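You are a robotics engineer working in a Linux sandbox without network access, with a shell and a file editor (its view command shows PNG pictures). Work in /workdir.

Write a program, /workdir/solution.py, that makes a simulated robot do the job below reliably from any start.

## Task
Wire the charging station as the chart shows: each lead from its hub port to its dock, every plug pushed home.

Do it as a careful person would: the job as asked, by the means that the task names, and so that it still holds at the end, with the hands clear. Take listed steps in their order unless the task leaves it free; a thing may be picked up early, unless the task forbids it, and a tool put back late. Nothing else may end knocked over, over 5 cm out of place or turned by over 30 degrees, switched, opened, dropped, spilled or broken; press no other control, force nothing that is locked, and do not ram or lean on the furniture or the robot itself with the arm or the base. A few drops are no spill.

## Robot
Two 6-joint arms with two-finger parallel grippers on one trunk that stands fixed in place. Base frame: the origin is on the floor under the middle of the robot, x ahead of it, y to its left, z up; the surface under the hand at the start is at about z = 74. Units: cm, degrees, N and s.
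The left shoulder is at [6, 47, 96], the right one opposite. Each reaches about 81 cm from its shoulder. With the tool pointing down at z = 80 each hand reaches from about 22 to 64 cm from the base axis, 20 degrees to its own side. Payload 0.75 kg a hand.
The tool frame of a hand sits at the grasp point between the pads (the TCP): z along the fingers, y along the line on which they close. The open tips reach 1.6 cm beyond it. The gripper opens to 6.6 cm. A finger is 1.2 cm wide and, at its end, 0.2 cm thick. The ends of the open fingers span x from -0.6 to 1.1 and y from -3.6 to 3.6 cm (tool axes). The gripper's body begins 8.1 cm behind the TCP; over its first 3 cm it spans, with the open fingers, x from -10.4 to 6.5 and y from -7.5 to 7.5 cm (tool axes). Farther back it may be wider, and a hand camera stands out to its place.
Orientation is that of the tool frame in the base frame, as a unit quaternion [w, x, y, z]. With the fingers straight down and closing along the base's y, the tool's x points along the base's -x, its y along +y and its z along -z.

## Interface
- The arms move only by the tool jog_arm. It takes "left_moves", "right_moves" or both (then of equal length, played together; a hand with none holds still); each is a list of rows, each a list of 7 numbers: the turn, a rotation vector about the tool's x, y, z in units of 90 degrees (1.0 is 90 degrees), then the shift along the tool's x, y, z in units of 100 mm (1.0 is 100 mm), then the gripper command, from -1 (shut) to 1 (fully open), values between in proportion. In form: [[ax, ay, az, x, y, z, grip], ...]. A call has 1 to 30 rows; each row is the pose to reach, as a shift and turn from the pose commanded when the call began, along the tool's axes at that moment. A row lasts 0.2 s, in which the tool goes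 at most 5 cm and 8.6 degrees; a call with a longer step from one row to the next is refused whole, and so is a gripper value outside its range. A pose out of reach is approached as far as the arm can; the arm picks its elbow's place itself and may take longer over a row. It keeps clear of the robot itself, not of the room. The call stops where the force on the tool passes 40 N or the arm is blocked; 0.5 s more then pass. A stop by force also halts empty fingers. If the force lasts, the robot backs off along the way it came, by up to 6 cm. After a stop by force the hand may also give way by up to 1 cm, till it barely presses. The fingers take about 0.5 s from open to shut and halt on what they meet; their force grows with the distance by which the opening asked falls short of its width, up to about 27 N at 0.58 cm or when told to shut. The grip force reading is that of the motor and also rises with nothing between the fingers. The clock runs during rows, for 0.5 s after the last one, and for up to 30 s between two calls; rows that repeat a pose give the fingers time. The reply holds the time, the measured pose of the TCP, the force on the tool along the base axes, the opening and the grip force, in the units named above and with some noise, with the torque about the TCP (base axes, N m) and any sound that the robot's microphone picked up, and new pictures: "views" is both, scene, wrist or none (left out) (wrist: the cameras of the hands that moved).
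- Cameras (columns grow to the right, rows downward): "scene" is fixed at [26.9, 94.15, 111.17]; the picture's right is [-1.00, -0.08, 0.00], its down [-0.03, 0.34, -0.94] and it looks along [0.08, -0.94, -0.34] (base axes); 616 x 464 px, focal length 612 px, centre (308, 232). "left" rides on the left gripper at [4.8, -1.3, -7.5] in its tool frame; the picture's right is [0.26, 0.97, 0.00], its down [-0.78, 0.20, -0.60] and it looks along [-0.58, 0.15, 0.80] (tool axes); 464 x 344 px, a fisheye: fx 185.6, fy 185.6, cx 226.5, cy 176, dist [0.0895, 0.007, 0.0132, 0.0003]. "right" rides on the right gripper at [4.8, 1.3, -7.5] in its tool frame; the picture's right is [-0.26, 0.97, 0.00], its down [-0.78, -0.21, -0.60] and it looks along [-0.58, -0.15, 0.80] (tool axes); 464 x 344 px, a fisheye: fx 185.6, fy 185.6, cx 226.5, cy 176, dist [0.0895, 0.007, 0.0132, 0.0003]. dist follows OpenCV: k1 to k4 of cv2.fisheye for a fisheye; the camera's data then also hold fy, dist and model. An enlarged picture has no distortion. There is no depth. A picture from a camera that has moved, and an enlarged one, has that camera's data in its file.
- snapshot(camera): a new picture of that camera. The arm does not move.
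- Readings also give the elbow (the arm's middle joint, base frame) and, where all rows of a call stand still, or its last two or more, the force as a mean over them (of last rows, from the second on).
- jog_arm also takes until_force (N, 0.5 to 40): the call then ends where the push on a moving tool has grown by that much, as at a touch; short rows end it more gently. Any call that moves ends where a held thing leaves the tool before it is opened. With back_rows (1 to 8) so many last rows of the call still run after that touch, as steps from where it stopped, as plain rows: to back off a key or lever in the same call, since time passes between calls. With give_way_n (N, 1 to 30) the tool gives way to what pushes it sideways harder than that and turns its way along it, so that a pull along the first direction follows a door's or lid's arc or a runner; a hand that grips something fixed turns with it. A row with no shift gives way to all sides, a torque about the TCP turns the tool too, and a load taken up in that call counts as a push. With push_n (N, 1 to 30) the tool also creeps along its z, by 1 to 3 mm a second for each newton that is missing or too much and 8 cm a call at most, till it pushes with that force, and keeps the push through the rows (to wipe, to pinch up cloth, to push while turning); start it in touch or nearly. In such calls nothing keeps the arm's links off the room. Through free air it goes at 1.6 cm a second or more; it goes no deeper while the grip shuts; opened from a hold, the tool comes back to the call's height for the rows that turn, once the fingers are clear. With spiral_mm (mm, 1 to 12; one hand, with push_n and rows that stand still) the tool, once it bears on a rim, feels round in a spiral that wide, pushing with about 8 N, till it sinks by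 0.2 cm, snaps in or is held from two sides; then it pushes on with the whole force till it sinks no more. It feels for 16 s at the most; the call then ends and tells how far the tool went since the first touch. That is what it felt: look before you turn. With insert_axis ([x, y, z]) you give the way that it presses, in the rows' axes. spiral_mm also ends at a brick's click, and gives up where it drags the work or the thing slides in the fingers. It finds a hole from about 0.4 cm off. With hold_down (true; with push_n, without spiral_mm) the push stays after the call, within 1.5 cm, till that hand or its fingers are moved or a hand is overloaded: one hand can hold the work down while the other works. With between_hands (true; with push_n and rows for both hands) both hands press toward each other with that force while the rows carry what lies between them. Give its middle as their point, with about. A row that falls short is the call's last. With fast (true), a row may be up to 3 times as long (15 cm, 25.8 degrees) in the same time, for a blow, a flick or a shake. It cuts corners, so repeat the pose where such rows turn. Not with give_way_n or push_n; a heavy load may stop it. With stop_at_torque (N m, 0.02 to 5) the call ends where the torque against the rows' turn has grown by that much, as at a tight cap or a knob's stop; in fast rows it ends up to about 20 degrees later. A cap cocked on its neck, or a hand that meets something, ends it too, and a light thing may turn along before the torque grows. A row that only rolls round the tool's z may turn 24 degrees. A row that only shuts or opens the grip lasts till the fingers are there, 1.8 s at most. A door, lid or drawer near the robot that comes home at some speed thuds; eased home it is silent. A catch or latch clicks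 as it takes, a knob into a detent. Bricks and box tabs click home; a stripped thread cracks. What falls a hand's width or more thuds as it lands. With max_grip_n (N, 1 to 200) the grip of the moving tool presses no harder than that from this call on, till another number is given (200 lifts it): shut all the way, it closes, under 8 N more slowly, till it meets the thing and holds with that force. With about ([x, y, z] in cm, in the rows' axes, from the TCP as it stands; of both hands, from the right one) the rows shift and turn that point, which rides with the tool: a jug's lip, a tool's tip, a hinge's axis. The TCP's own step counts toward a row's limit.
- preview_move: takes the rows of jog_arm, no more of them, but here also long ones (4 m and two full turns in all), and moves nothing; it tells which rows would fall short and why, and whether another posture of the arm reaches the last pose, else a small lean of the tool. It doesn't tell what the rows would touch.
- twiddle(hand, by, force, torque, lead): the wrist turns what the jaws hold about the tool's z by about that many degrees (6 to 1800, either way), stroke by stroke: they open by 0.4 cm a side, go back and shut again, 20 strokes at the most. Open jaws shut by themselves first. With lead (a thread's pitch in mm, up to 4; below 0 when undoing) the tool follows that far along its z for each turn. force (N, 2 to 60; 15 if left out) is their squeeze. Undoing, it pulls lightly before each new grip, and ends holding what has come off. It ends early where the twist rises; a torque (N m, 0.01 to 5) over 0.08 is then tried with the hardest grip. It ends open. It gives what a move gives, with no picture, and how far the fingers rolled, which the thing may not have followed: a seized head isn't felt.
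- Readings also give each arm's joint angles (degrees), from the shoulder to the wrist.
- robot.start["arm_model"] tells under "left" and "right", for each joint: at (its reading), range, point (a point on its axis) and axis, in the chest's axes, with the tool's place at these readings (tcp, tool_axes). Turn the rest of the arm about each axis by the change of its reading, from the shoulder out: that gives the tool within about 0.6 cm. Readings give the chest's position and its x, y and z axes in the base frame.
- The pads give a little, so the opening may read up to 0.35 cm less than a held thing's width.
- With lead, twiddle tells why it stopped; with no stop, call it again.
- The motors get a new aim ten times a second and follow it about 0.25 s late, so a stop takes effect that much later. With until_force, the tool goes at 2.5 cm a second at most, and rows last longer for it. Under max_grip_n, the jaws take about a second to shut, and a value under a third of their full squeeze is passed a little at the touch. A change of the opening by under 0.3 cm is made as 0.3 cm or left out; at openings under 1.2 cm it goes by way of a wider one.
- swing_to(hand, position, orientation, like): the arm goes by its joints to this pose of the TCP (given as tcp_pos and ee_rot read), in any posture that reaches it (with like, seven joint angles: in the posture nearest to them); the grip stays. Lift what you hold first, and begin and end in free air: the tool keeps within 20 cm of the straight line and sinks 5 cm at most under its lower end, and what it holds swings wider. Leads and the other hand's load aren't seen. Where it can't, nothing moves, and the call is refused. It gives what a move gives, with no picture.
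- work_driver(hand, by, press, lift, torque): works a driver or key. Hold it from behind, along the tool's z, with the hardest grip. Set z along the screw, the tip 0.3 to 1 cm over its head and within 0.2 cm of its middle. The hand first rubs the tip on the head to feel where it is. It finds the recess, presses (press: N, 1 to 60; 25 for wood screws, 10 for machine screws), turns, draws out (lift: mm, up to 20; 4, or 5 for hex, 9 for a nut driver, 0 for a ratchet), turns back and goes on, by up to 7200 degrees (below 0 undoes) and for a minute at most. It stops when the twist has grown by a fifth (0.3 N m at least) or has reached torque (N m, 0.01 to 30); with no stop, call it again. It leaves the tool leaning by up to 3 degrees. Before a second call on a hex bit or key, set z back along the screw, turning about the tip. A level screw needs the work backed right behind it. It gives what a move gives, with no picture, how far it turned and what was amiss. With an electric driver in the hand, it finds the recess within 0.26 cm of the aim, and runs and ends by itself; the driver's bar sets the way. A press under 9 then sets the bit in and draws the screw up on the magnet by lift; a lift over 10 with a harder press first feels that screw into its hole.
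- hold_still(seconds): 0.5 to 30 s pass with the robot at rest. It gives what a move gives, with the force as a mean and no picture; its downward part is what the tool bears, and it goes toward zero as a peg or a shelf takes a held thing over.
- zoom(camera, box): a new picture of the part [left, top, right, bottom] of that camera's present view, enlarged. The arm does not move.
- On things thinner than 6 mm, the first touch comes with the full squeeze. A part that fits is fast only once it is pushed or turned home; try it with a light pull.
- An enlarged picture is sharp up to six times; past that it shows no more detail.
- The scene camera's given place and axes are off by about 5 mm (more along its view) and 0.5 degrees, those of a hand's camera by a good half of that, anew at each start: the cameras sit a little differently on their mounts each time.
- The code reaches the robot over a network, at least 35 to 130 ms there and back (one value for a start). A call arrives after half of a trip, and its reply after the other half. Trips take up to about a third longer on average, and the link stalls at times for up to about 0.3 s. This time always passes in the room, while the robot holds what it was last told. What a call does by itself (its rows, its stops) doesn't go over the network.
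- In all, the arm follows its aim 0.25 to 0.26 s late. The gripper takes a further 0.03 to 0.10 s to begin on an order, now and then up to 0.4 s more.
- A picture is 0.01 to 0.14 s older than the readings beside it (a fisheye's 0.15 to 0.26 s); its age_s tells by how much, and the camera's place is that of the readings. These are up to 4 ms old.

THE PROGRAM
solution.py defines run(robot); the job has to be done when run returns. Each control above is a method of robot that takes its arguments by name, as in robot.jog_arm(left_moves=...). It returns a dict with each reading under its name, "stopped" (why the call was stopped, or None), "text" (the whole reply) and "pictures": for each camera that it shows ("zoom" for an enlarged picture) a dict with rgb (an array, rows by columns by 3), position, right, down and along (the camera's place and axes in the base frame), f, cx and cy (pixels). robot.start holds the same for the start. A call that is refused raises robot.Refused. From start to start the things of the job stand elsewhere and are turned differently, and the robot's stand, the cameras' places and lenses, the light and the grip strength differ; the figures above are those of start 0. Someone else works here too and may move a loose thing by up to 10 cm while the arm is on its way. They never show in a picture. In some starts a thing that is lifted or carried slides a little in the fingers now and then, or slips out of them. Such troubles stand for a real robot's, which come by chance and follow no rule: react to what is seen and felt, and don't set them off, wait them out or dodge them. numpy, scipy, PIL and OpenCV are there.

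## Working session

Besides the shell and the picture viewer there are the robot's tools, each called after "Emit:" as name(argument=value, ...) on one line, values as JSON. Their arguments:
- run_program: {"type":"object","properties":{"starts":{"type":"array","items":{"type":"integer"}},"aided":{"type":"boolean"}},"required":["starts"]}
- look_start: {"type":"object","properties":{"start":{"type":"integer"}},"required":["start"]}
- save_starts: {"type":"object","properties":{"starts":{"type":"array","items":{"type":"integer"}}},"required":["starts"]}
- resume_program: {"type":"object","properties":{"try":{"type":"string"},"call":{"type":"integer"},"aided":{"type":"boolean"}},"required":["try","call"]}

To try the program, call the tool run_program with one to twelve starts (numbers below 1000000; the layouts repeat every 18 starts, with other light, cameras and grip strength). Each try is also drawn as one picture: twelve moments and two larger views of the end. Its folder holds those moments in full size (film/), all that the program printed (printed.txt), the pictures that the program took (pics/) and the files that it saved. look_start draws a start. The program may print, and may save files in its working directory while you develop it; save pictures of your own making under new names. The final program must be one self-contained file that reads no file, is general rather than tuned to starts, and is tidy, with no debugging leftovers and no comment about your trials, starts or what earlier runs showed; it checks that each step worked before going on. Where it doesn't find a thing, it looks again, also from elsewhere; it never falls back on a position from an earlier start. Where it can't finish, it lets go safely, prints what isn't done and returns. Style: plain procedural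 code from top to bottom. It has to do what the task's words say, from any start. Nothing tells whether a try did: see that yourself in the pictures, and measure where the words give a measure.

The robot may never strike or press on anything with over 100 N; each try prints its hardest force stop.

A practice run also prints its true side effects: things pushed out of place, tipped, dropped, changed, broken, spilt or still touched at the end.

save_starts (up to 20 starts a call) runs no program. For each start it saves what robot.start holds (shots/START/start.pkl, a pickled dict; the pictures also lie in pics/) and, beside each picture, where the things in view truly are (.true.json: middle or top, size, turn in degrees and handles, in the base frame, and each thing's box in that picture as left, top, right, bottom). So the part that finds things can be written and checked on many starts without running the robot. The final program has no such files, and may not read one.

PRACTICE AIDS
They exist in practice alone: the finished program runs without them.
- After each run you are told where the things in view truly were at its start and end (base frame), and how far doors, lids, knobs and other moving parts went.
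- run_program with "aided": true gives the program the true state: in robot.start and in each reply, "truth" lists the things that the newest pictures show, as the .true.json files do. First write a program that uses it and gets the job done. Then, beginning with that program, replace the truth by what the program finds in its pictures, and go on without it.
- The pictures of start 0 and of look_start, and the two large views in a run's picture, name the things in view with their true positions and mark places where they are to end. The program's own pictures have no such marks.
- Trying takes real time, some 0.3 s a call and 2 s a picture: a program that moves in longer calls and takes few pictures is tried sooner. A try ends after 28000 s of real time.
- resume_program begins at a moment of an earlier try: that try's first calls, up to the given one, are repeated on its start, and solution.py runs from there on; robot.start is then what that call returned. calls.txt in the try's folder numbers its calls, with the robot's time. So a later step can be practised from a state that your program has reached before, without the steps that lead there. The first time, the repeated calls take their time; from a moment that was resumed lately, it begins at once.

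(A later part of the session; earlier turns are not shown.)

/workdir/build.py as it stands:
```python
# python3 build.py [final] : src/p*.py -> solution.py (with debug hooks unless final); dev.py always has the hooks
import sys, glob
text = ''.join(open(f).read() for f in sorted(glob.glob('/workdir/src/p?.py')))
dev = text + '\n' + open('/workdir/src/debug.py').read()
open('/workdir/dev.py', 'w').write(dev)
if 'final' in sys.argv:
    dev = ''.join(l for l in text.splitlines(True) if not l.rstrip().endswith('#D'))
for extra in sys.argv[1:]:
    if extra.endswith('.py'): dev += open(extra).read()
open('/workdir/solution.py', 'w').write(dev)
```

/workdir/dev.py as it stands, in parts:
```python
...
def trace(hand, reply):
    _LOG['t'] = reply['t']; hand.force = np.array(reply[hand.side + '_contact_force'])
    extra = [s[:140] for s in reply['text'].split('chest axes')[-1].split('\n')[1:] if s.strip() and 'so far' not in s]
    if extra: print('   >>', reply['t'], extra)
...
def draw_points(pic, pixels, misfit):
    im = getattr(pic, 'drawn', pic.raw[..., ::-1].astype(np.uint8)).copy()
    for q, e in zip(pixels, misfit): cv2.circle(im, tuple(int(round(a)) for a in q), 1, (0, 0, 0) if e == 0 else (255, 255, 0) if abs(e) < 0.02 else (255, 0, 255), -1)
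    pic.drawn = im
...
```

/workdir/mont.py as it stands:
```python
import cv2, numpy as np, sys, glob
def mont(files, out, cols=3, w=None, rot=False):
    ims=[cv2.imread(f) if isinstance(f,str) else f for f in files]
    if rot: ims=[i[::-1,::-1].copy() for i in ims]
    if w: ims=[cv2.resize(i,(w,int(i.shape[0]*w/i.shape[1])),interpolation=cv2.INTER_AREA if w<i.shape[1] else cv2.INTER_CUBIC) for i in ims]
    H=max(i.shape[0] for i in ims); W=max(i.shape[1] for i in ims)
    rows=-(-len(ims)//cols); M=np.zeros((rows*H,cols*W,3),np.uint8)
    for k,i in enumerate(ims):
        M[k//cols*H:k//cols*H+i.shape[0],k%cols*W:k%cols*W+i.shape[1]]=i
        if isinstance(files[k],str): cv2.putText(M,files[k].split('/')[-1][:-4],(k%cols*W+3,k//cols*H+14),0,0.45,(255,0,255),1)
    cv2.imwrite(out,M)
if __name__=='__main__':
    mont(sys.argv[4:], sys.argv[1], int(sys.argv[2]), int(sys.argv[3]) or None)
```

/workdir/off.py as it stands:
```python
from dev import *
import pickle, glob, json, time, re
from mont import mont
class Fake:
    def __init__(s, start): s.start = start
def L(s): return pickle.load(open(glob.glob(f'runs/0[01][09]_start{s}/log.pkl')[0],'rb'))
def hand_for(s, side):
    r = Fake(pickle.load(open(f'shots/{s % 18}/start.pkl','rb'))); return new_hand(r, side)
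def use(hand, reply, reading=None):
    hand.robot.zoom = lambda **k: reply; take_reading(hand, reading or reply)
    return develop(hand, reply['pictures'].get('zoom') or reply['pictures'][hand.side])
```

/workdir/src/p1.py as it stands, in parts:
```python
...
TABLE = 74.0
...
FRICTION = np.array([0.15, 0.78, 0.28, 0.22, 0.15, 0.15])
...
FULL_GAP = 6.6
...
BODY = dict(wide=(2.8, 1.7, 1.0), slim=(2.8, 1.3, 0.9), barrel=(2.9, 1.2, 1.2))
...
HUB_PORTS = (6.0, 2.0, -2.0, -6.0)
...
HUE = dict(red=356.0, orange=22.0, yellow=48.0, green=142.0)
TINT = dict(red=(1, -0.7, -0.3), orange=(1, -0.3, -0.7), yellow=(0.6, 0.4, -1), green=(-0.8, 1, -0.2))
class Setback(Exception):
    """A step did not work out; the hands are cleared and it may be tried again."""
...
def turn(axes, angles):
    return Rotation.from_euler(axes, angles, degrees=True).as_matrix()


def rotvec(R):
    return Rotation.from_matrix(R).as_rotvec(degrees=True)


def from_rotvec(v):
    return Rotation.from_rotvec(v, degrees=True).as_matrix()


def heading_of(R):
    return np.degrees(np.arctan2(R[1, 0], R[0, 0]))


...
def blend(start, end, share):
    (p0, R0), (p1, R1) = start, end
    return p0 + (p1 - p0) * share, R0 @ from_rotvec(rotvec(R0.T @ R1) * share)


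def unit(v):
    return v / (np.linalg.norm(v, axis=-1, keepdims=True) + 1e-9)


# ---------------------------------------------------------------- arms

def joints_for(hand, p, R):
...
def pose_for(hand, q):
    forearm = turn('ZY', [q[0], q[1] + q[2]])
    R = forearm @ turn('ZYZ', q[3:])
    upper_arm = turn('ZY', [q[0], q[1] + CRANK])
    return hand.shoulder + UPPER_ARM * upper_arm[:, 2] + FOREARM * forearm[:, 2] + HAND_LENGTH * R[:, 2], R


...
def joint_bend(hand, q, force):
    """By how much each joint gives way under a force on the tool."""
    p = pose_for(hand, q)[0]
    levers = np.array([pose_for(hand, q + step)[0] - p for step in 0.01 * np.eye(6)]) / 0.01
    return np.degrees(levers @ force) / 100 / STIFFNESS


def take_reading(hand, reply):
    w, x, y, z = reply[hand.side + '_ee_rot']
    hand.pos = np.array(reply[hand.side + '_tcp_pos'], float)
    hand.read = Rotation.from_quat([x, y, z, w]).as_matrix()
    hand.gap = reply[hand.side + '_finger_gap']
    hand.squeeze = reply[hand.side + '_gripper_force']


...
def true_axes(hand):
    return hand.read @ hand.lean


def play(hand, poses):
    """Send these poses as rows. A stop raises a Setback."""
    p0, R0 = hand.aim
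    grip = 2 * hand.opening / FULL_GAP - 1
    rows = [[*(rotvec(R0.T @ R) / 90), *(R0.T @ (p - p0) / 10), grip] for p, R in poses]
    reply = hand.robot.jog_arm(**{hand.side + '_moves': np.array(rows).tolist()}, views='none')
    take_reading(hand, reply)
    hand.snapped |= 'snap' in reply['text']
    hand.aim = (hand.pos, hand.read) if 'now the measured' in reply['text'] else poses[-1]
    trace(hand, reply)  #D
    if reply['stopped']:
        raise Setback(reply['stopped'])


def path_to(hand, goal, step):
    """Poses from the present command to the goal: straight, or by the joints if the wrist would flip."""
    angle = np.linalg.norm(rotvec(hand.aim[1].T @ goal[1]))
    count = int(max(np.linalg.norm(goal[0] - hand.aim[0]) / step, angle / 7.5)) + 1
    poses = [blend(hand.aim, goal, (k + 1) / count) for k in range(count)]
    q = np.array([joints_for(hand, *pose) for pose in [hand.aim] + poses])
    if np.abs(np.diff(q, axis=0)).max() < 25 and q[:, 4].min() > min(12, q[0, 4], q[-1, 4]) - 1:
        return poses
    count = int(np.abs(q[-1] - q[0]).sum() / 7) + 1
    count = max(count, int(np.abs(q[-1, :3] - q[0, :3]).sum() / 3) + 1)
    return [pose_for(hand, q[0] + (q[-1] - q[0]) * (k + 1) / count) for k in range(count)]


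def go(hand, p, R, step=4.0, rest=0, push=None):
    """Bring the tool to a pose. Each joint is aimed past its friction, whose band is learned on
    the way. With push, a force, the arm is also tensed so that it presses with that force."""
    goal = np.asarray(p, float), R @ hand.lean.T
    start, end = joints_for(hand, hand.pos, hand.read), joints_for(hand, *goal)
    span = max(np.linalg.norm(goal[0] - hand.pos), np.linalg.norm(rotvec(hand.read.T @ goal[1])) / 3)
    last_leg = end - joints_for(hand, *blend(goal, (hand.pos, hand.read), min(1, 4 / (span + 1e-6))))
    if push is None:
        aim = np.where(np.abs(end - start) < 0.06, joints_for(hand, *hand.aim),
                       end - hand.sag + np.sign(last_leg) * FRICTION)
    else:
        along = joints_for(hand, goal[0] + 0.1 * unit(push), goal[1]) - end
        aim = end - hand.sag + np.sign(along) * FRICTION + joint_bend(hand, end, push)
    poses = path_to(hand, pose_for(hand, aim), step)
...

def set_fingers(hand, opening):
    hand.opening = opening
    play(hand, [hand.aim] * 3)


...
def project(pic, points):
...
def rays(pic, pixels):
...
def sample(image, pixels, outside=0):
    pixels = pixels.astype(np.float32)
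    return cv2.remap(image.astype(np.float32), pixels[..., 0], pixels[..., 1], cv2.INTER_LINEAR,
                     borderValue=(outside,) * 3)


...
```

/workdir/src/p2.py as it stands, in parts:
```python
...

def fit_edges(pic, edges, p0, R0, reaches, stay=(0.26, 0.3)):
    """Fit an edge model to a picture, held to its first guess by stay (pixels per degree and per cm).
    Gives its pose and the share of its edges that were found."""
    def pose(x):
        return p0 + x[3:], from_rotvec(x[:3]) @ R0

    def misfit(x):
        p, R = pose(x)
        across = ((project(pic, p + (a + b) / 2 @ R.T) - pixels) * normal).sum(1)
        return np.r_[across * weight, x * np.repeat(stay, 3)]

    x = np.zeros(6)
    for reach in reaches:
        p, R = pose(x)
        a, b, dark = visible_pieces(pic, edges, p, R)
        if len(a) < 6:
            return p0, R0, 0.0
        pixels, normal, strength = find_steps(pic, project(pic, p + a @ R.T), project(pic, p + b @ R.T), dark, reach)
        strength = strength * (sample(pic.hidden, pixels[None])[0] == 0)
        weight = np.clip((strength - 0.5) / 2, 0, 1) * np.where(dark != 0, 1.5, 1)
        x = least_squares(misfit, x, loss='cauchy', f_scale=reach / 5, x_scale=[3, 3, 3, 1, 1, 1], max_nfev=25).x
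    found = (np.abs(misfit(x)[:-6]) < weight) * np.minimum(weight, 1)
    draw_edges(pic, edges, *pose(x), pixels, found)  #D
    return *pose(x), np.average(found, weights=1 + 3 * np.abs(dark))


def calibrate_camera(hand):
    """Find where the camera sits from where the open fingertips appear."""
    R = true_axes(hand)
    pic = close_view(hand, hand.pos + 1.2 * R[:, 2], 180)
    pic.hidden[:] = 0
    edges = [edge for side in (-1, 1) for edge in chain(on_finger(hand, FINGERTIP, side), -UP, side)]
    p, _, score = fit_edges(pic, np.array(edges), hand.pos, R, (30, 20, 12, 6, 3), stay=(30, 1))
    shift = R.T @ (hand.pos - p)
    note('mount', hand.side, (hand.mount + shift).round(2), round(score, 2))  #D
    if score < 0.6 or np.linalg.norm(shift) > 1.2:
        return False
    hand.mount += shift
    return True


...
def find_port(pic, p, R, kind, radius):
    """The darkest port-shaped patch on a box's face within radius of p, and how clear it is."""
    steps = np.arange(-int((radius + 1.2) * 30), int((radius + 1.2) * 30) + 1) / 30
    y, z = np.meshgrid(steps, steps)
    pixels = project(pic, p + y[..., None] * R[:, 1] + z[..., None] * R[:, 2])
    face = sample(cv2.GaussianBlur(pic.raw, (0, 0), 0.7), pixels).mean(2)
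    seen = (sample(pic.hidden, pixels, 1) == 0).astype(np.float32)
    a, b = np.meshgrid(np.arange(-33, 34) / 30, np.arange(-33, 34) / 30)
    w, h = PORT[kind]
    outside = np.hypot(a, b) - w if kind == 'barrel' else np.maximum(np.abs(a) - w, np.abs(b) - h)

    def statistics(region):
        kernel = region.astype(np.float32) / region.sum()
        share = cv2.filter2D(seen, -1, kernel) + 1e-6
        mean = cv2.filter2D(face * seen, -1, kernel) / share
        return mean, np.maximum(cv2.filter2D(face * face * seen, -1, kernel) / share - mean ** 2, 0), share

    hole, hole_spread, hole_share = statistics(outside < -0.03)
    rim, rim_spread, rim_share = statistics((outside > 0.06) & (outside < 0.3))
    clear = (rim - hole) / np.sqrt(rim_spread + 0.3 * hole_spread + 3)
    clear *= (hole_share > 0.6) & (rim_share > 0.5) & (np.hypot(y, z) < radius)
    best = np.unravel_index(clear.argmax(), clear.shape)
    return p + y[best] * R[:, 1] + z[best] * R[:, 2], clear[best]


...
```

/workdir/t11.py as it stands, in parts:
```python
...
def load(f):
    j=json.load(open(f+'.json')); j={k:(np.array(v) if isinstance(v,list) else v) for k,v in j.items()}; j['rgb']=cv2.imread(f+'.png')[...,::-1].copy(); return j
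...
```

```bash
cd /workdir && python3 - <<'EOF'
s=open('src/p1.py').read()
a=s.index("def play(hand"); b=s.index("def set_fingers")
s=s[:a]+'''def play(hand, poses):
    """Command these poses one after the other. A stop raises a Setback."""
    path = [hand.aim]
    for pose in poses:
        last = path[-1]
        count = int(max(np.linalg.norm(pose[0] - last[0]) / 4.8, angle_between(last[1], pose[1]) / 8.3)) + 1
        path += [blend(last, pose, (k + 1) / count) for k in range(count)]
    for first in range(1, len(path), 30):
        p0, R0 = hand.aim
        part = path[first:first + 30]
        rows = [[*(rotvec(R0.T @ R) / 90), *(R0.T @ (p - p0) / 10), 2 * hand.opening / FULL_GAP - 1] for p, R in part]
        reply = hand.robot.jog_arm(**{hand.side + '_moves': np.array(rows).tolist()}, views='none')
        take_reading(hand, reply)
        trace(hand, reply)  #D
        hand.snapped |= 'snap' in reply['text']
        hand.aim = part[-1]
        if reply['stopped'] or 'now the measured' in reply['text']:
            hand.aim = hand.pos, hand.read
            raise Setback(reply['stopped'] or 'the arm fell short')


def path_to(hand, goal, step):
    """Joint angles from here to the goal: along a straight line, unless that would flip the wrist."""
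    here = hand.pos, hand.read
    count = int(max(np.linalg.norm(goal[0] - hand.pos) / step, angle_between(hand.read, goal[1]) / 7)) + 1
    q = np.array([joints_for(hand, *blend(here, goal, k / count)) for k in range(count + 1)])
    smooth = np.abs(np.diff(q, axis=0)).max() < 25 and q[:, 4].min() > min(12, q[0, 4], q[-1, 4]) - 1
    return q if smooth else np.linspace(q[0], q[-1], count + 1)


def go(hand, p, R, step=3.5, rest=0):
    """Bring the tool to a pose. Each joint is aimed past its friction, whose band is learned on the way."""
    q = path_to(hand, (np.asarray(p, float), R @ hand.lean.T), step)
    way = np.sign(np.diff(q, axis=0))
    aims = np.where(np.ptp(q, axis=0) < 0.06, joints_for(hand, *hand.aim), q[1:] - hand.sag + way * FRICTION)
    play(hand, [pose_for(hand, aim) for aim in [*aims] + [aims[-1]] * rest])
    reached = joints_for(hand, hand.pos, hand.read)
    offset = reached - aims[-1]
    moved = (reached - q[-2]) * way[-1] > 0.15
    hand.sag = np.where(moved, 0.4 * hand.sag + 0.6 * (offset + way[-1] * FRICTION),
                        np.clip(hand.sag, offset - FRICTION, offset + FRICTION)).clip(-2, 2)


def press(hand, p, R, force):
    """Tense the arm at a pose so that the tool presses straight along this force."""
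    R = R @ hand.lean.T
    q = joints_for(hand, p, R)
    way = np.sign(joints_for(hand, p + 0.1 * unit(force), R) - q)
    play(hand, [pose_for(hand, q - hand.sag + way * FRICTION + joint_bend(hand, q, force))])


def relax(hand):
    play(hand, [pose_for(hand, joints_for(hand, hand.pos, hand.read) - hand.sag)] * 2)


'''+s[b:]
s=s.replace('''def heading_of(R):''','''def angle_between(R0, R1):
    return np.linalg.norm(rotvec(R0.T @ R1))


def heading_of(R):''')
s=s.replace('''# ---------------------------------------------------------------- arms''','''def robust(misfit):
    """Misfits made to count for less and less beyond 1."""
    return np.sign(misfit) * np.sqrt(np.log1p(misfit ** 2))


# ---------------------------------------------------------------- arms''')
open('src/p1.py','w').write(s)
s=open('src/p2.py').read()
s=s.replace('''reaches, stay=(0.26, 0.3)):
    """Fit an edge model to a picture, held to its first guess by stay (pixels per degree and per cm).
    Gives its pose and the share of its edges that were found."""''','''reaches, doubt=(3.0, 2.0)):
    """Fit an edge model to a picture, from a guess that is good to about doubt (degrees, cm).
    Gives its pose and the share of its edges that were found."""''')
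s=s.replace('''        across = ((project(pic, p + (a + b) / 2 @ R.T) - pixels) * normal).sum(1)
        return np.r_[across * weight, x * np.repeat(stay, 3)]
''','''        return ((project(pic, p + (a + b) / 2 @ R.T) - pixels) * normal).sum(1) * weight

    def cost(x):
        return np.r_[robust(misfit(x) * 5 / reach), x / np.repeat(doubt, 3)]
''')
s=s.replace("least_squares(misfit, x, loss='cauchy', f_scale=reach / 5, x_scale=[3, 3, 3, 1, 1, 1], max_nfev=25).x","least_squares(cost, x, x_scale=[3, 3, 3, 1, 1, 1], max_nfev=25).x")
s=s.replace("np.abs(misfit(x)[:-6])","np.abs(misfit(x))").replace("stay=(30, 1)","doubt=(0.02, 0.6)")
s=s.replace('''"""The darkest port-shaped patch on a box's face within radius of p, and how clear it is."""''','''"""The clearest port-shaped patch on a box's face within radius of p, and how clear it is."""''')
s=s.replace("0.7), pixels).mean(2)","0.7), pixels)")
s=s.replace('''        mean = cv2.filter2D(face * seen, -1, kernel) / share
        return mean, np.maximum(cv2.filter2D(face * face * seen, -1, kernel) / share - mean ** 2, 0), share''','''        mean = cv2.filter2D(face * seen[..., None], -1, kernel) / share[..., None]
        square = cv2.filter2D((face ** 2).sum(2) * seen, -1, kernel) / share
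        return mean, np.maximum(square - (mean ** 2).sum(2), 0), share''')
s=s.replace("clear = (rim - hole) / np.sqrt(rim_spread + 0.3 * hole_spread + 3)","clear = np.linalg.norm(rim - hole, axis=2) / np.sqrt(rim_spread + 0.3 * hole_spread + 9)")
s+='''def straighten(hand, p, R, axes):
    """A box was seen at p and R but truly has these axes: correct the hand's lean, and give p anew."""
    fix = axes @ R.T
    hand.lean = hand.read.T @ fix @ true_axes(hand)
    return hand.pos + fix @ (p - hand.pos)


def port_clearness(pic, p, R, kind):
    return min(find_port(pic, p + y * R[:, 1], R, kind, 0.15)[1] for y in (HUB_PORTS if kind == 'wide' else [0]))


def word_in(patch):
    """The writing on a patch, cut to its extent and scaled to a fixed size, and the colour of its ground."""
    rim = np.vstack([patch[0], patch[-1], patch[:, 0], patch[:, -1]])
    ground = np.median(rim, 0)
    ink = cv2.GaussianBlur(np.abs((patch - ground).mean(2)), (0, 0), 0.8)
    strong = ink > 0.5 * np.percentile(ink, 98)
    rows = np.flatnonzero(strong.mean(1) > 0.35 * strong.mean(1).max())
    columns = np.flatnonzero(strong[rows].mean(0) > 0.1)
    word = cv2.resize(ink[rows[0]:rows[-1] + 1, columns[0]:columns[-1] + 1], (96, 16), interpolation=cv2.INTER_AREA)
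    word = cv2.GaussianBlur(word, (0, 0), 1.2)
    return SimpleNamespace(shape=unit((word - word.mean()).ravel()), ground=ground / ground.mean(), patch=patch)


def dock_word(pic, p, R):
    y, x = np.meshgrid(np.linspace(4.3, -4.3, 200), np.linspace(2.7, 0.3, 56))
    return word_in(sample(pic.rgb, project(pic, p + np.stack([x, y, np.full_like(x, 1.76)], -1) @ R.T)))


# ---------------------------------------------------------------- the chart

def chart_bars(pic, row_x):
    """For each colour the longest bar behind the row, as the rays to its left and its right end."""
    bars = {}
    for colour, mask in pic.lead.items():
        count, labels = cv2.connectedComponents(mask.astype(np.uint8))
        longest = 20
        for k in range(1, count):
            pixels = np.argwhere(labels == k)[:, ::-1]
            if len(pixels) < 25:
                continue
            middle = pixels.mean(0)
            way = np.linalg.eigh(np.cov(pixels.T))[1][:, 1]
            along, across = (pixels - middle) @ way, (pixels - middle) @ [-way[1], way[0]]
            ray = rays(pic, middle)
            behind = pic.at[0] + ray[0] * (TABLE - pic.at[2]) / min(ray[2], -0.01) > row_x + 10
            if behind and np.ptp(along) > max(longest, 4 * np.ptp(across)):
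                longest = np.ptp(along)
                ends = rays(pic, middle + np.outer([along.min(), along.max()], way))
                bars[colour] = ends[np.argsort(-np.arctan2(ends[:, 1], ends[:, 0]))]
    return bars


def chart_rows(pic, bars):
    """For each colour the hub port that its bar starts from, counted from 0, and the word that it leads to."""
    ends = np.array(list(bars.values()))
    ranks = np.argsort(np.argsort(-ends[..., 2], axis=0), axis=0)
    sheet = np.stack([np.tile([0.0, 1.0], (len(bars), 1)), ranks], -1).reshape(-1, 2)
    pixels = project(pic, pic.at + ends).reshape(-1, 2)
    warp = cv2.findHomography(sheet, pixels)[0]
    if warp is None or np.abs(cv2.perspectiveTransform(sheet[None], warp)[0] - pixels).max() > 6:
        return None
    rows = {}
    for colour, (port, line) in zip(bars, ranks):
        grid = np.stack(np.meshgrid(np.linspace(1.04, 1.8, 200), line + np.linspace(-0.26, 0.26, 56)), -1)
        label = cv2.perspectiveTransform(grid, warp)
        if label.min() < 0 or label.max() > len(pic.rgb):
            return None
        rows[colour] = port, word_in(sample(pic.rgb, label))
    return rows


def likeness(a, b):
    return a.shape @ b.shape - 0.3 * np.linalg.norm(a.ground - b.ground)


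'''
open('src/p2.py','w').write(s)
EOF
cat > src/p3.py <<'EOF'
# ---------------------------------------------------------------- plugs

def plug_grid(heading, along, across):
    """Points round a plug: for each heading, all pairs of these offsets along and across it."""
    a, b = (v.ravel() for v in np.meshgrid(along, across))
    c, s = np.cos(np.radians(heading))[:, None], np.sin(np.radians(heading))[:, None]
    return np.stack([a * c - b * s, a * s + b * c, 0 * a * c], -1)


def spot_plugs(pic, colour, low, high):
    """Plugs of this colour that lie on the table between two corners: rough pose, and thickness."""
    x, y = np.meshgrid(np.arange(low[0], high[0], 0.1), np.arange(low[1], high[1], 0.1))
    table = np.stack([x, y, np.full_like(x, TABLE + 0.6)], -1)
    mask = pic.lead[colour].astype(np.float32)
    top = (sample(mask, project(pic, table)) > 0.5).astype(np.uint8)
    thickness = 0.2 * cv2.distanceTransform(cv2.morphologyEx(top, cv2.MORPH_CLOSE, np.ones((3, 3))), cv2.DIST_L2, 5)
    count, labels = cv2.connectedComponents((thickness > 0.85).astype(np.uint8))
    headings = np.arange(-180, 180, 4.0)
    plugs = []
    for k in range(1, count):
        blob = labels == k
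        widest = thickness[blob].max()
        middle = table[blob & (thickness > 0.75 * widest)].mean(0)

        def share(along, across):
            return sample(mask, project(pic, middle + plug_grid(headings, along, across)))

        body = share(np.linspace(-1.2, 1.2, 7), [-0.35, 0, 0.35]).mean(1)
        sides = share(np.linspace(-1, 1, 5), [-1.2, 1.2]).mean(1)
        tail = share(np.linspace(-3.4, -1.8, 6), [-0.15, 0, 0.15]).mean(1)
        ahead = share(np.linspace(2.4, 3.4, 4), [-0.2, 0, 0.2]).mean(1)
        merit = gaussian_filter1d(body - sides + tail - ahead, 1.5, mode='wrap')
        if widest < 3.2 and merit.max() > 0.8:
            R = turn('z', headings[merit.argmax()])
            plugs.append(SimpleNamespace(p=middle + 1.4 * R[:, 0], R=R, thickness=widest, merit=merit.max()))
    return plugs


def lead_outline(pic, colour, ignore):
    """Points on the outline of a lead, to a fraction of a pixel, except where other things hide it."""
    mask = cv2.morphologyEx(pic.lead[colour].astype(np.uint8), cv2.MORPH_CLOSE, np.ones((3, 3)))
    contours = [c[:, 0] for c in cv2.findContours(mask, cv2.RETR_LIST, cv2.CHAIN_APPROX_NONE)[0] if len(c) > 40]
    others = np.any([pic.lead[c] for c in HUE if c != colour], 0).astype(np.uint8)
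    others = cv2.dilate(cv2.morphologyEx(others, cv2.MORPH_OPEN, np.ones((5, 5))) | ignore, np.ones((7, 7)))
    points = np.vstack(contours + [np.zeros((1, 2), int)])[::2]
    points = points[(points.min(1) > 5) & (points.max(1) < len(mask) - 6) & (others[points[:, 1], points[:, 0]] == 0)]
    gy, gx = np.gradient(gaussian_filter(mask.astype(np.float32), 2.0))
    outward = -unit(np.stack([gx, gy], -1)[points[:, 1], points[:, 0]])
    offsets = np.arange(-4, 4.01, 0.25)
    across = points[:, None] + offsets[:, None] * outward[:, None]
    tint = map_coordinates(gaussian_filter(pic.rgb @ TINT[colour], 0.7), [across[..., 1], across[..., 0]], order=1)
    drop = tint[:, :-4] - tint[:, 4:]
    weight = np.maximum(drop - 0.6 * drop.max(1, keepdims=True), 0) + 1e-9
    return points + outward * (weight @ offsets[2:-2] / weight.sum(1))[:, None]


def ray_gaps(eye, directions, starts, ends):
    """How near each ray comes to each line segment, and how far along the segment that is."""
    a, e = starts - eye, ends - starts
    ad, ed = directions @ a.T, directions @ e.T
    ee, ae, aa = (e * e).sum(1) - ed * ed, (a * e).sum(1) - ad * ed, (a * a).sum(1) - ad * ad
    t = np.clip(-ae / (ee + 1e-12), 0, 1)
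    return np.sqrt(np.maximum(aa + 2 * t * ae + t * t * ee, 0)), t


def outline_misfit(eye, directions, kind):
    """By how much rays pass a plug: a rounded block with a cone behind it. Rays to the cable count 0."""
    length, width, height = BODY[kind]
    rounding = 0.2
    low, high = np.array([-length, -width / 2, -height / 2]) + rounding, np.array([0, width / 2, height / 2]) - rounding
    corners = np.array([[high[k] if i >> k & 1 else low[k] for k in range(3)] for i in range(8)])
    first, second = np.array([(i, i | bit) for i in range(8) for bit in (1, 2, 4) if not i & bit]).T
    gap = ray_gaps(eye, directions, corners[first], corners[second])[0].min(1)
    t0, t1 = (low - eye) / directions, (high - eye) / directions
    through = np.minimum(t0, t1).max(1) < np.maximum(t0, t1).min(1)
    body = np.where(through, -gap, gap) - rounding
    gap, t = (v[:, 0] for v in ray_gaps(eye, directions, np.array([[-length, 0, 0]]), np.array([[-length - 1, 0, 0]])))
    cone = gap - (0.38 - 0.11 * t)
    return np.where((t > 0.93) & (cone < body), 0, np.minimum(body, cone))


def fit_plug(pic, colour, kind, p0, R0, doubt, ignore=0, scales=(0.2, 0.05, 0.015)):
    """Fit a plug to its outline, from a guess that is good to about doubt (three turns and three shifts
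    in the plug's axes). Gives its pose, the length of outline that fits, and the share of it that does."""
    pixels = lead_outline(pic, colour, ignore)
    directions = rays(pic, pixels)
    near = np.linalg.norm(np.cross(p0 - 1.6 * R0[:, 0] - pic.at, directions), axis=1) < 2.9
    pixels, directions = pixels[near], directions[near]
    if len(pixels) < 20:
        return SimpleNamespace(p=p0, R=R0, kind=kind, length=0.0, share=0.0)

    def pose(x):
        return p0 + R0 @ x[3:], R0 @ from_rotvec(x[:3])

    def misfit(x):
        p, R = pose(x)
        return outline_misfit((pic.at - p) @ R, directions @ R, kind)

    x = np.zeros(6)
    for scale in scales:
        x = least_squares(lambda x: np.r_[0.3 * robust(misfit(x) / scale), x / doubt], x, x_scale=doubt, max_nfev=30).x
    p, R = pose(x)
    gaps = np.abs(misfit(x))
    draw_points(pic, pixels, gaps)  #D
    good = ((gaps > 0) & (gaps < 0.025)).sum()
    return SimpleNamespace(p=p, R=R, kind=kind, length=2.2 * good * np.linalg.norm(p - pic.at) / pic.f,
                           share=good / max(((gaps > 0) & (gaps < 0.6)).sum(), 1))


EOF
python3 build.py; cat > u4.py <<'EOF'
from off import *
import dev
dev.note=lambda *a:None
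O=pickle.load(open('v/scan0.pkl','rb'))+pickle.load(open('v/scan1.pkl','rb'))
ims=[]; order=['green','yellow','red','orange']
for s in range(18):
    l=L(s); words=[]
    for kind,y in (('slim',35),('barrel',20),('barrel',-20),('slim',-35)):
        o=max([o for o in O if o[0]==s and o[3]==kind and abs(o[8][1]-y)<3.2],key=lambda o:o[4])
        h=hand_for(s,o[1]); use(h,l[('fing',o[1])],l['leads']); calibrate_camera(h); pic=use(h,l[('rowz',o[2],o[1])],l[('row',o[2])])
        words.append(dock_word(pic,o[6],from_rotvec(o[7])))
    h=hand_for(s,'left'); wide=use(h,l['chart']); pic=use(h,l['chartz'],l['chart'])
    bars=chart_bars(pic,50); rows=chart_rows(pic,bars) if len(bars)==4 else None
    print(s,len(chart_bars(wide,50)),len(bars),end=' ')
    if rows:
        M=np.array([[likeness(rows[c][1],w) for w in words] for c in order]); print([int(rows[c][0]) for c in order],np.diag(M).round(2),(M-9*np.eye(4)).max().round(2))
        ims.append(np.vstack([np.hstack([rows[c][1].patch for c in order]),np.hstack([w.patch for w in words])]).clip(0,255).astype(np.uint8)[...,::-1].copy())
    else: print()
mont(ims[:12],'v/a.png',2,800)
EOF
python3 u4.py
```

```text
0 3 4 
1 3 3 
2 3 4 [0, 2, 1, 3] [0.11 0.05 0.19 0.1 ] 0.11
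3 3 4 [0, 2, 1, 3] [0.13 0.08 0.17 0.15] 0.06
4 3 4 [0, 2, 1, 3] [0.96 0.07 0.19 0.11] 0.06
5 3 3 
6 3 4 [0, 2, 1, 3] [0.13 0.1  0.19 0.14] 0.04
7 3 4 
8 3 4 [0, 2, 1, 3] [0.95 0.07 0.18 0.11] 0.07
9 2 4 
10 3 4 [0, 2, 1, 3] [0.08 0.06 0.18 0.15] 0.06
11 2 4 
12 3 4 [0, 2, 1, 3] [0.15 0.09 0.18 0.09] 0.04
13 3 4 [0, 2, 1, 3] [0.19 0.12 0.13 0.19] 0.07
14 3 4 
15 3 4 [0, 2, 1, 3] [0.19 0.08 0.19 0.12] 0.04
16 3 4 
17 3 4 [0, 2, 1, 3] [0.97 0.08 0.18 0.1 ] 0.09
```

View /workdir/v/a.png

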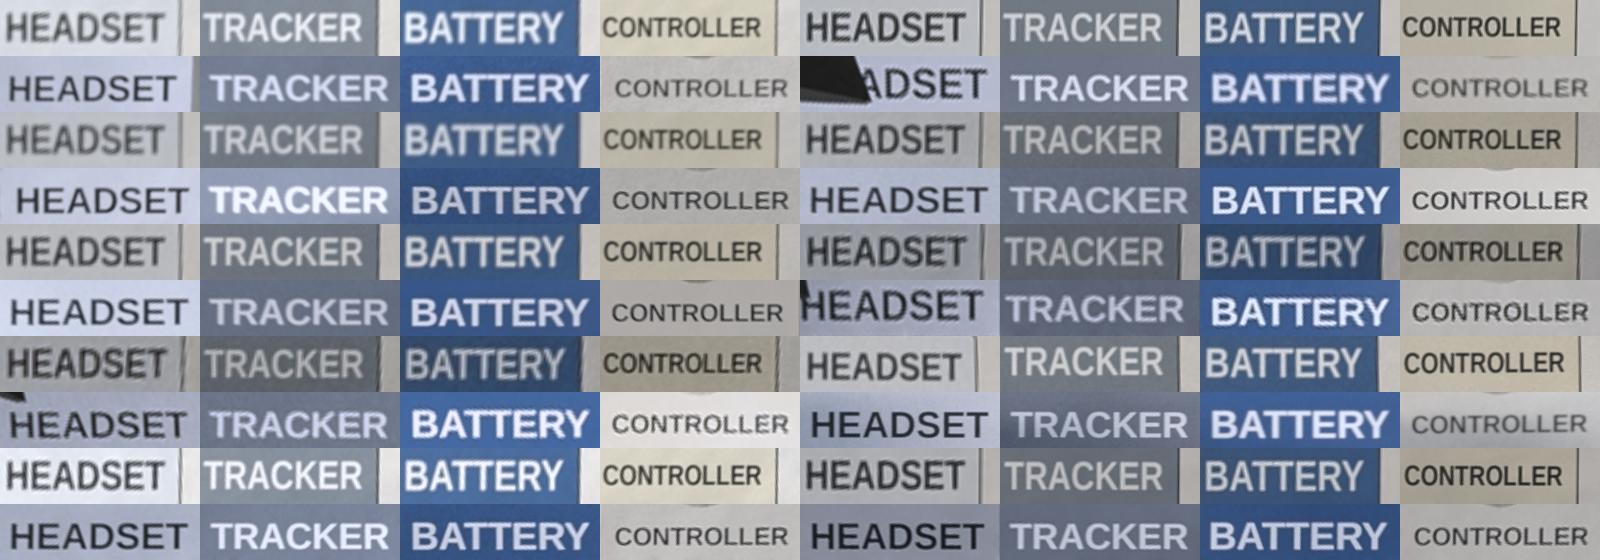

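```bash
cd /workdir && python3 - <<'EOF'
s=open('src/p2.py').read()
a=s.index("def word_in(patch)"); b=s.index("# ---------------------------------------------------------------- the chart")
s=s[:a]+'''def dock_label(pic, p, R):
    """The strip of a dock's top that bears its name, seen square on."""
    y, x = np.meshgrid(np.linspace(4.2, -4.2, 196), np.linspace(2.6, 0.4, 52))
    return sample(pic.rgb, project(pic, p + np.stack([x, y, np.full_like(x, 1.76)], -1) @ R.T))


'''+s[b:]
s=s.replace("np.linspace(1.04, 1.8, 200), line + np.linspace(-0.26, 0.26, 56)","np.linspace(0.97, 1.76, 234), line + np.linspace(-0.34, 0.34, 78)")
s=s.replace("word_in(sample(pic.rgb, label))","sample(pic.rgb, label)").replace("and the word that it leads to","and the label that it leads to")
a=s.index("def likeness")
s=s[:a]+'''def likeness(on_chart, on_dock):
    """How well a dock's name matches a label on the chart, up to 1."""
    label, name = (cv2.GaussianBlur(patch.mean(2), (0, 0), 1.5) for patch in (on_chart, on_dock))
    return max(cv2.matchTemplate(label, cv2.resize(name, None, fx=scale, fy=scale), cv2.TM_CCOEFF_NORMED).max()
               for scale in np.arange(0.88, 1.13, 0.03))


'''
open('src/p2.py','w').write(s)
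s=open('u4.py').read().replace("dock_word","dock_label").replace("        ims.append(","        0 and (").replace("mont(ims[:12],'v/a.png',2,800)","")
open('u4.py','w').write(s)
EOF
python3 build.py; python3 u4.py; cat > u5.py <<'EOF'
from off import *
import dev
dev.note=lambda *a:None
E=[];miss=[];extra=[]
for s in range(18):
    l=L(s); T={}
    for f in glob.glob(f'shots/{s}/pics/*.true.json'):
        for t in json.load(open(f))['things']:
            if 'plug' in t['name']: T[t['name']]=t
    seen=set()
    for side in ('left','right'):
        h=hand_for(s,side); use(h,l[('fing',side)],l['leads']); calibrate_camera(h); pic=use(h,l['leads'])
        for c in HUE:
            for g in spot_plugs(pic,c,(18,h.pos[1]-32),(60,h.pos[1]+32)):
                ts=[t for n,t in T.items() if n.startswith(c)]
                t=min(ts,key=lambda t:np.linalg.norm(np.array(t['centre'][:2])-g.p[:2]))
                d=(g.p-1.35*g.R[:,0]-t['centre'])[:2]
                if np.linalg.norm(d)>7.5: extra.append((s,side,c,g.p.round(),round(g.thickness,2),round(g.merit,2))); continue
                seen.add(t['name']); E.append((s,t['name'].split()[1],np.linalg.norm(d),(heading_of(g.R)-t['yaw']-90+180)%360-180,g.thickness,g.merit,abs(g.p[1]-h.pos[1])))
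    miss+=[(s,n,T[n]['centre']) for n in T if n not in seen]
print('miss',miss); print('extra',extra)
for k in BODY:
    e=np.array([x[2:] for x in E if x[1]==k]); print(k,len(e)); print(np.percentile(e,[0,5,50,95,100],axis=0).round(2))
EOF
python3 u5.py
```

```text
0 3 4 
1 3 3 
2 3 4 [0, 2, 1, 3] [0.93 0.93 0.94 0.94] 0.62
3 3 4 [0, 2, 1, 3] [0.53 0.94 0.93 0.93] 0.61
4 3 4 [0, 2, 1, 3] [0.94 0.94 0.92 0.93] 0.62
5 3 3 
6 3 4 [0, 2, 1, 3] [0.92 0.93 0.92 0.91] 0.6
7 3 4 
8 3 4 [0, 2, 1, 3] [0.92 0.93 0.93 0.94] 0.61
9 2 4 
10 3 4 [0, 2, 1, 3] [0.92 0.93 0.92 0.93] 0.59
11 2 4 
12 3 4 [0, 2, 1, 3] [0.8  0.93 0.92 0.93] 0.61
13 3 4 [0, 2, 1, 3] [0.9  0.87 0.94 0.83] 0.61
14 3 4 
15 3 4 [0, 2, 1, 3] [0.92 0.93 0.93 0.94] 0.6
16 3 4 
17 3 4 [0, 2, 1, 3] [0.93 0.93 0.92 0.92] 0.6
miss [(9, 'green wide plug', [33.2, 9.1, 74.5]), (11, 'green slim plug', [34.5, 20.5, 74.5]), (14, 'orange wide plug', [30.9, 0.1, 74.5])]
extra [(13, 'left', 'orange', array([59., 24., 75.]), np.float32(1.0), np.float32(1.1))]
wide 99
[[  0.29 -28.     1.     0.84   0.43]
 [  0.47  -8.     1.64   1.01   1.31]
 [  1.55   0.     1.96   1.38  15.45]
 [  3.26   5.1    2.28   1.62  28.97]
 [  5.09 153.     2.64   1.69  32.43]]
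slim 42
[[ 0.11 -8.    1.04  0.9   0.2 ]
 [ 0.38 -4.95  1.08  0.97  0.82]
 [ 1.32 -1.    1.44  1.45  8.01]
 [ 2.76  4.    2.    1.7  30.14]
 [ 3.53  5.    2.2   1.74 31.28]]
barrel 38
[[   0.41 -175.      0.88    0.97    1.19]
 [   0.62  -33.9     1.22    1.05    7.45]
 [   1.74   -2.      1.58    1.39   16.28]
 [   3.34    4.3     1.93    1.65   25.9 ]
 [   3.95    6.      2.      1.72   28.97]]
```

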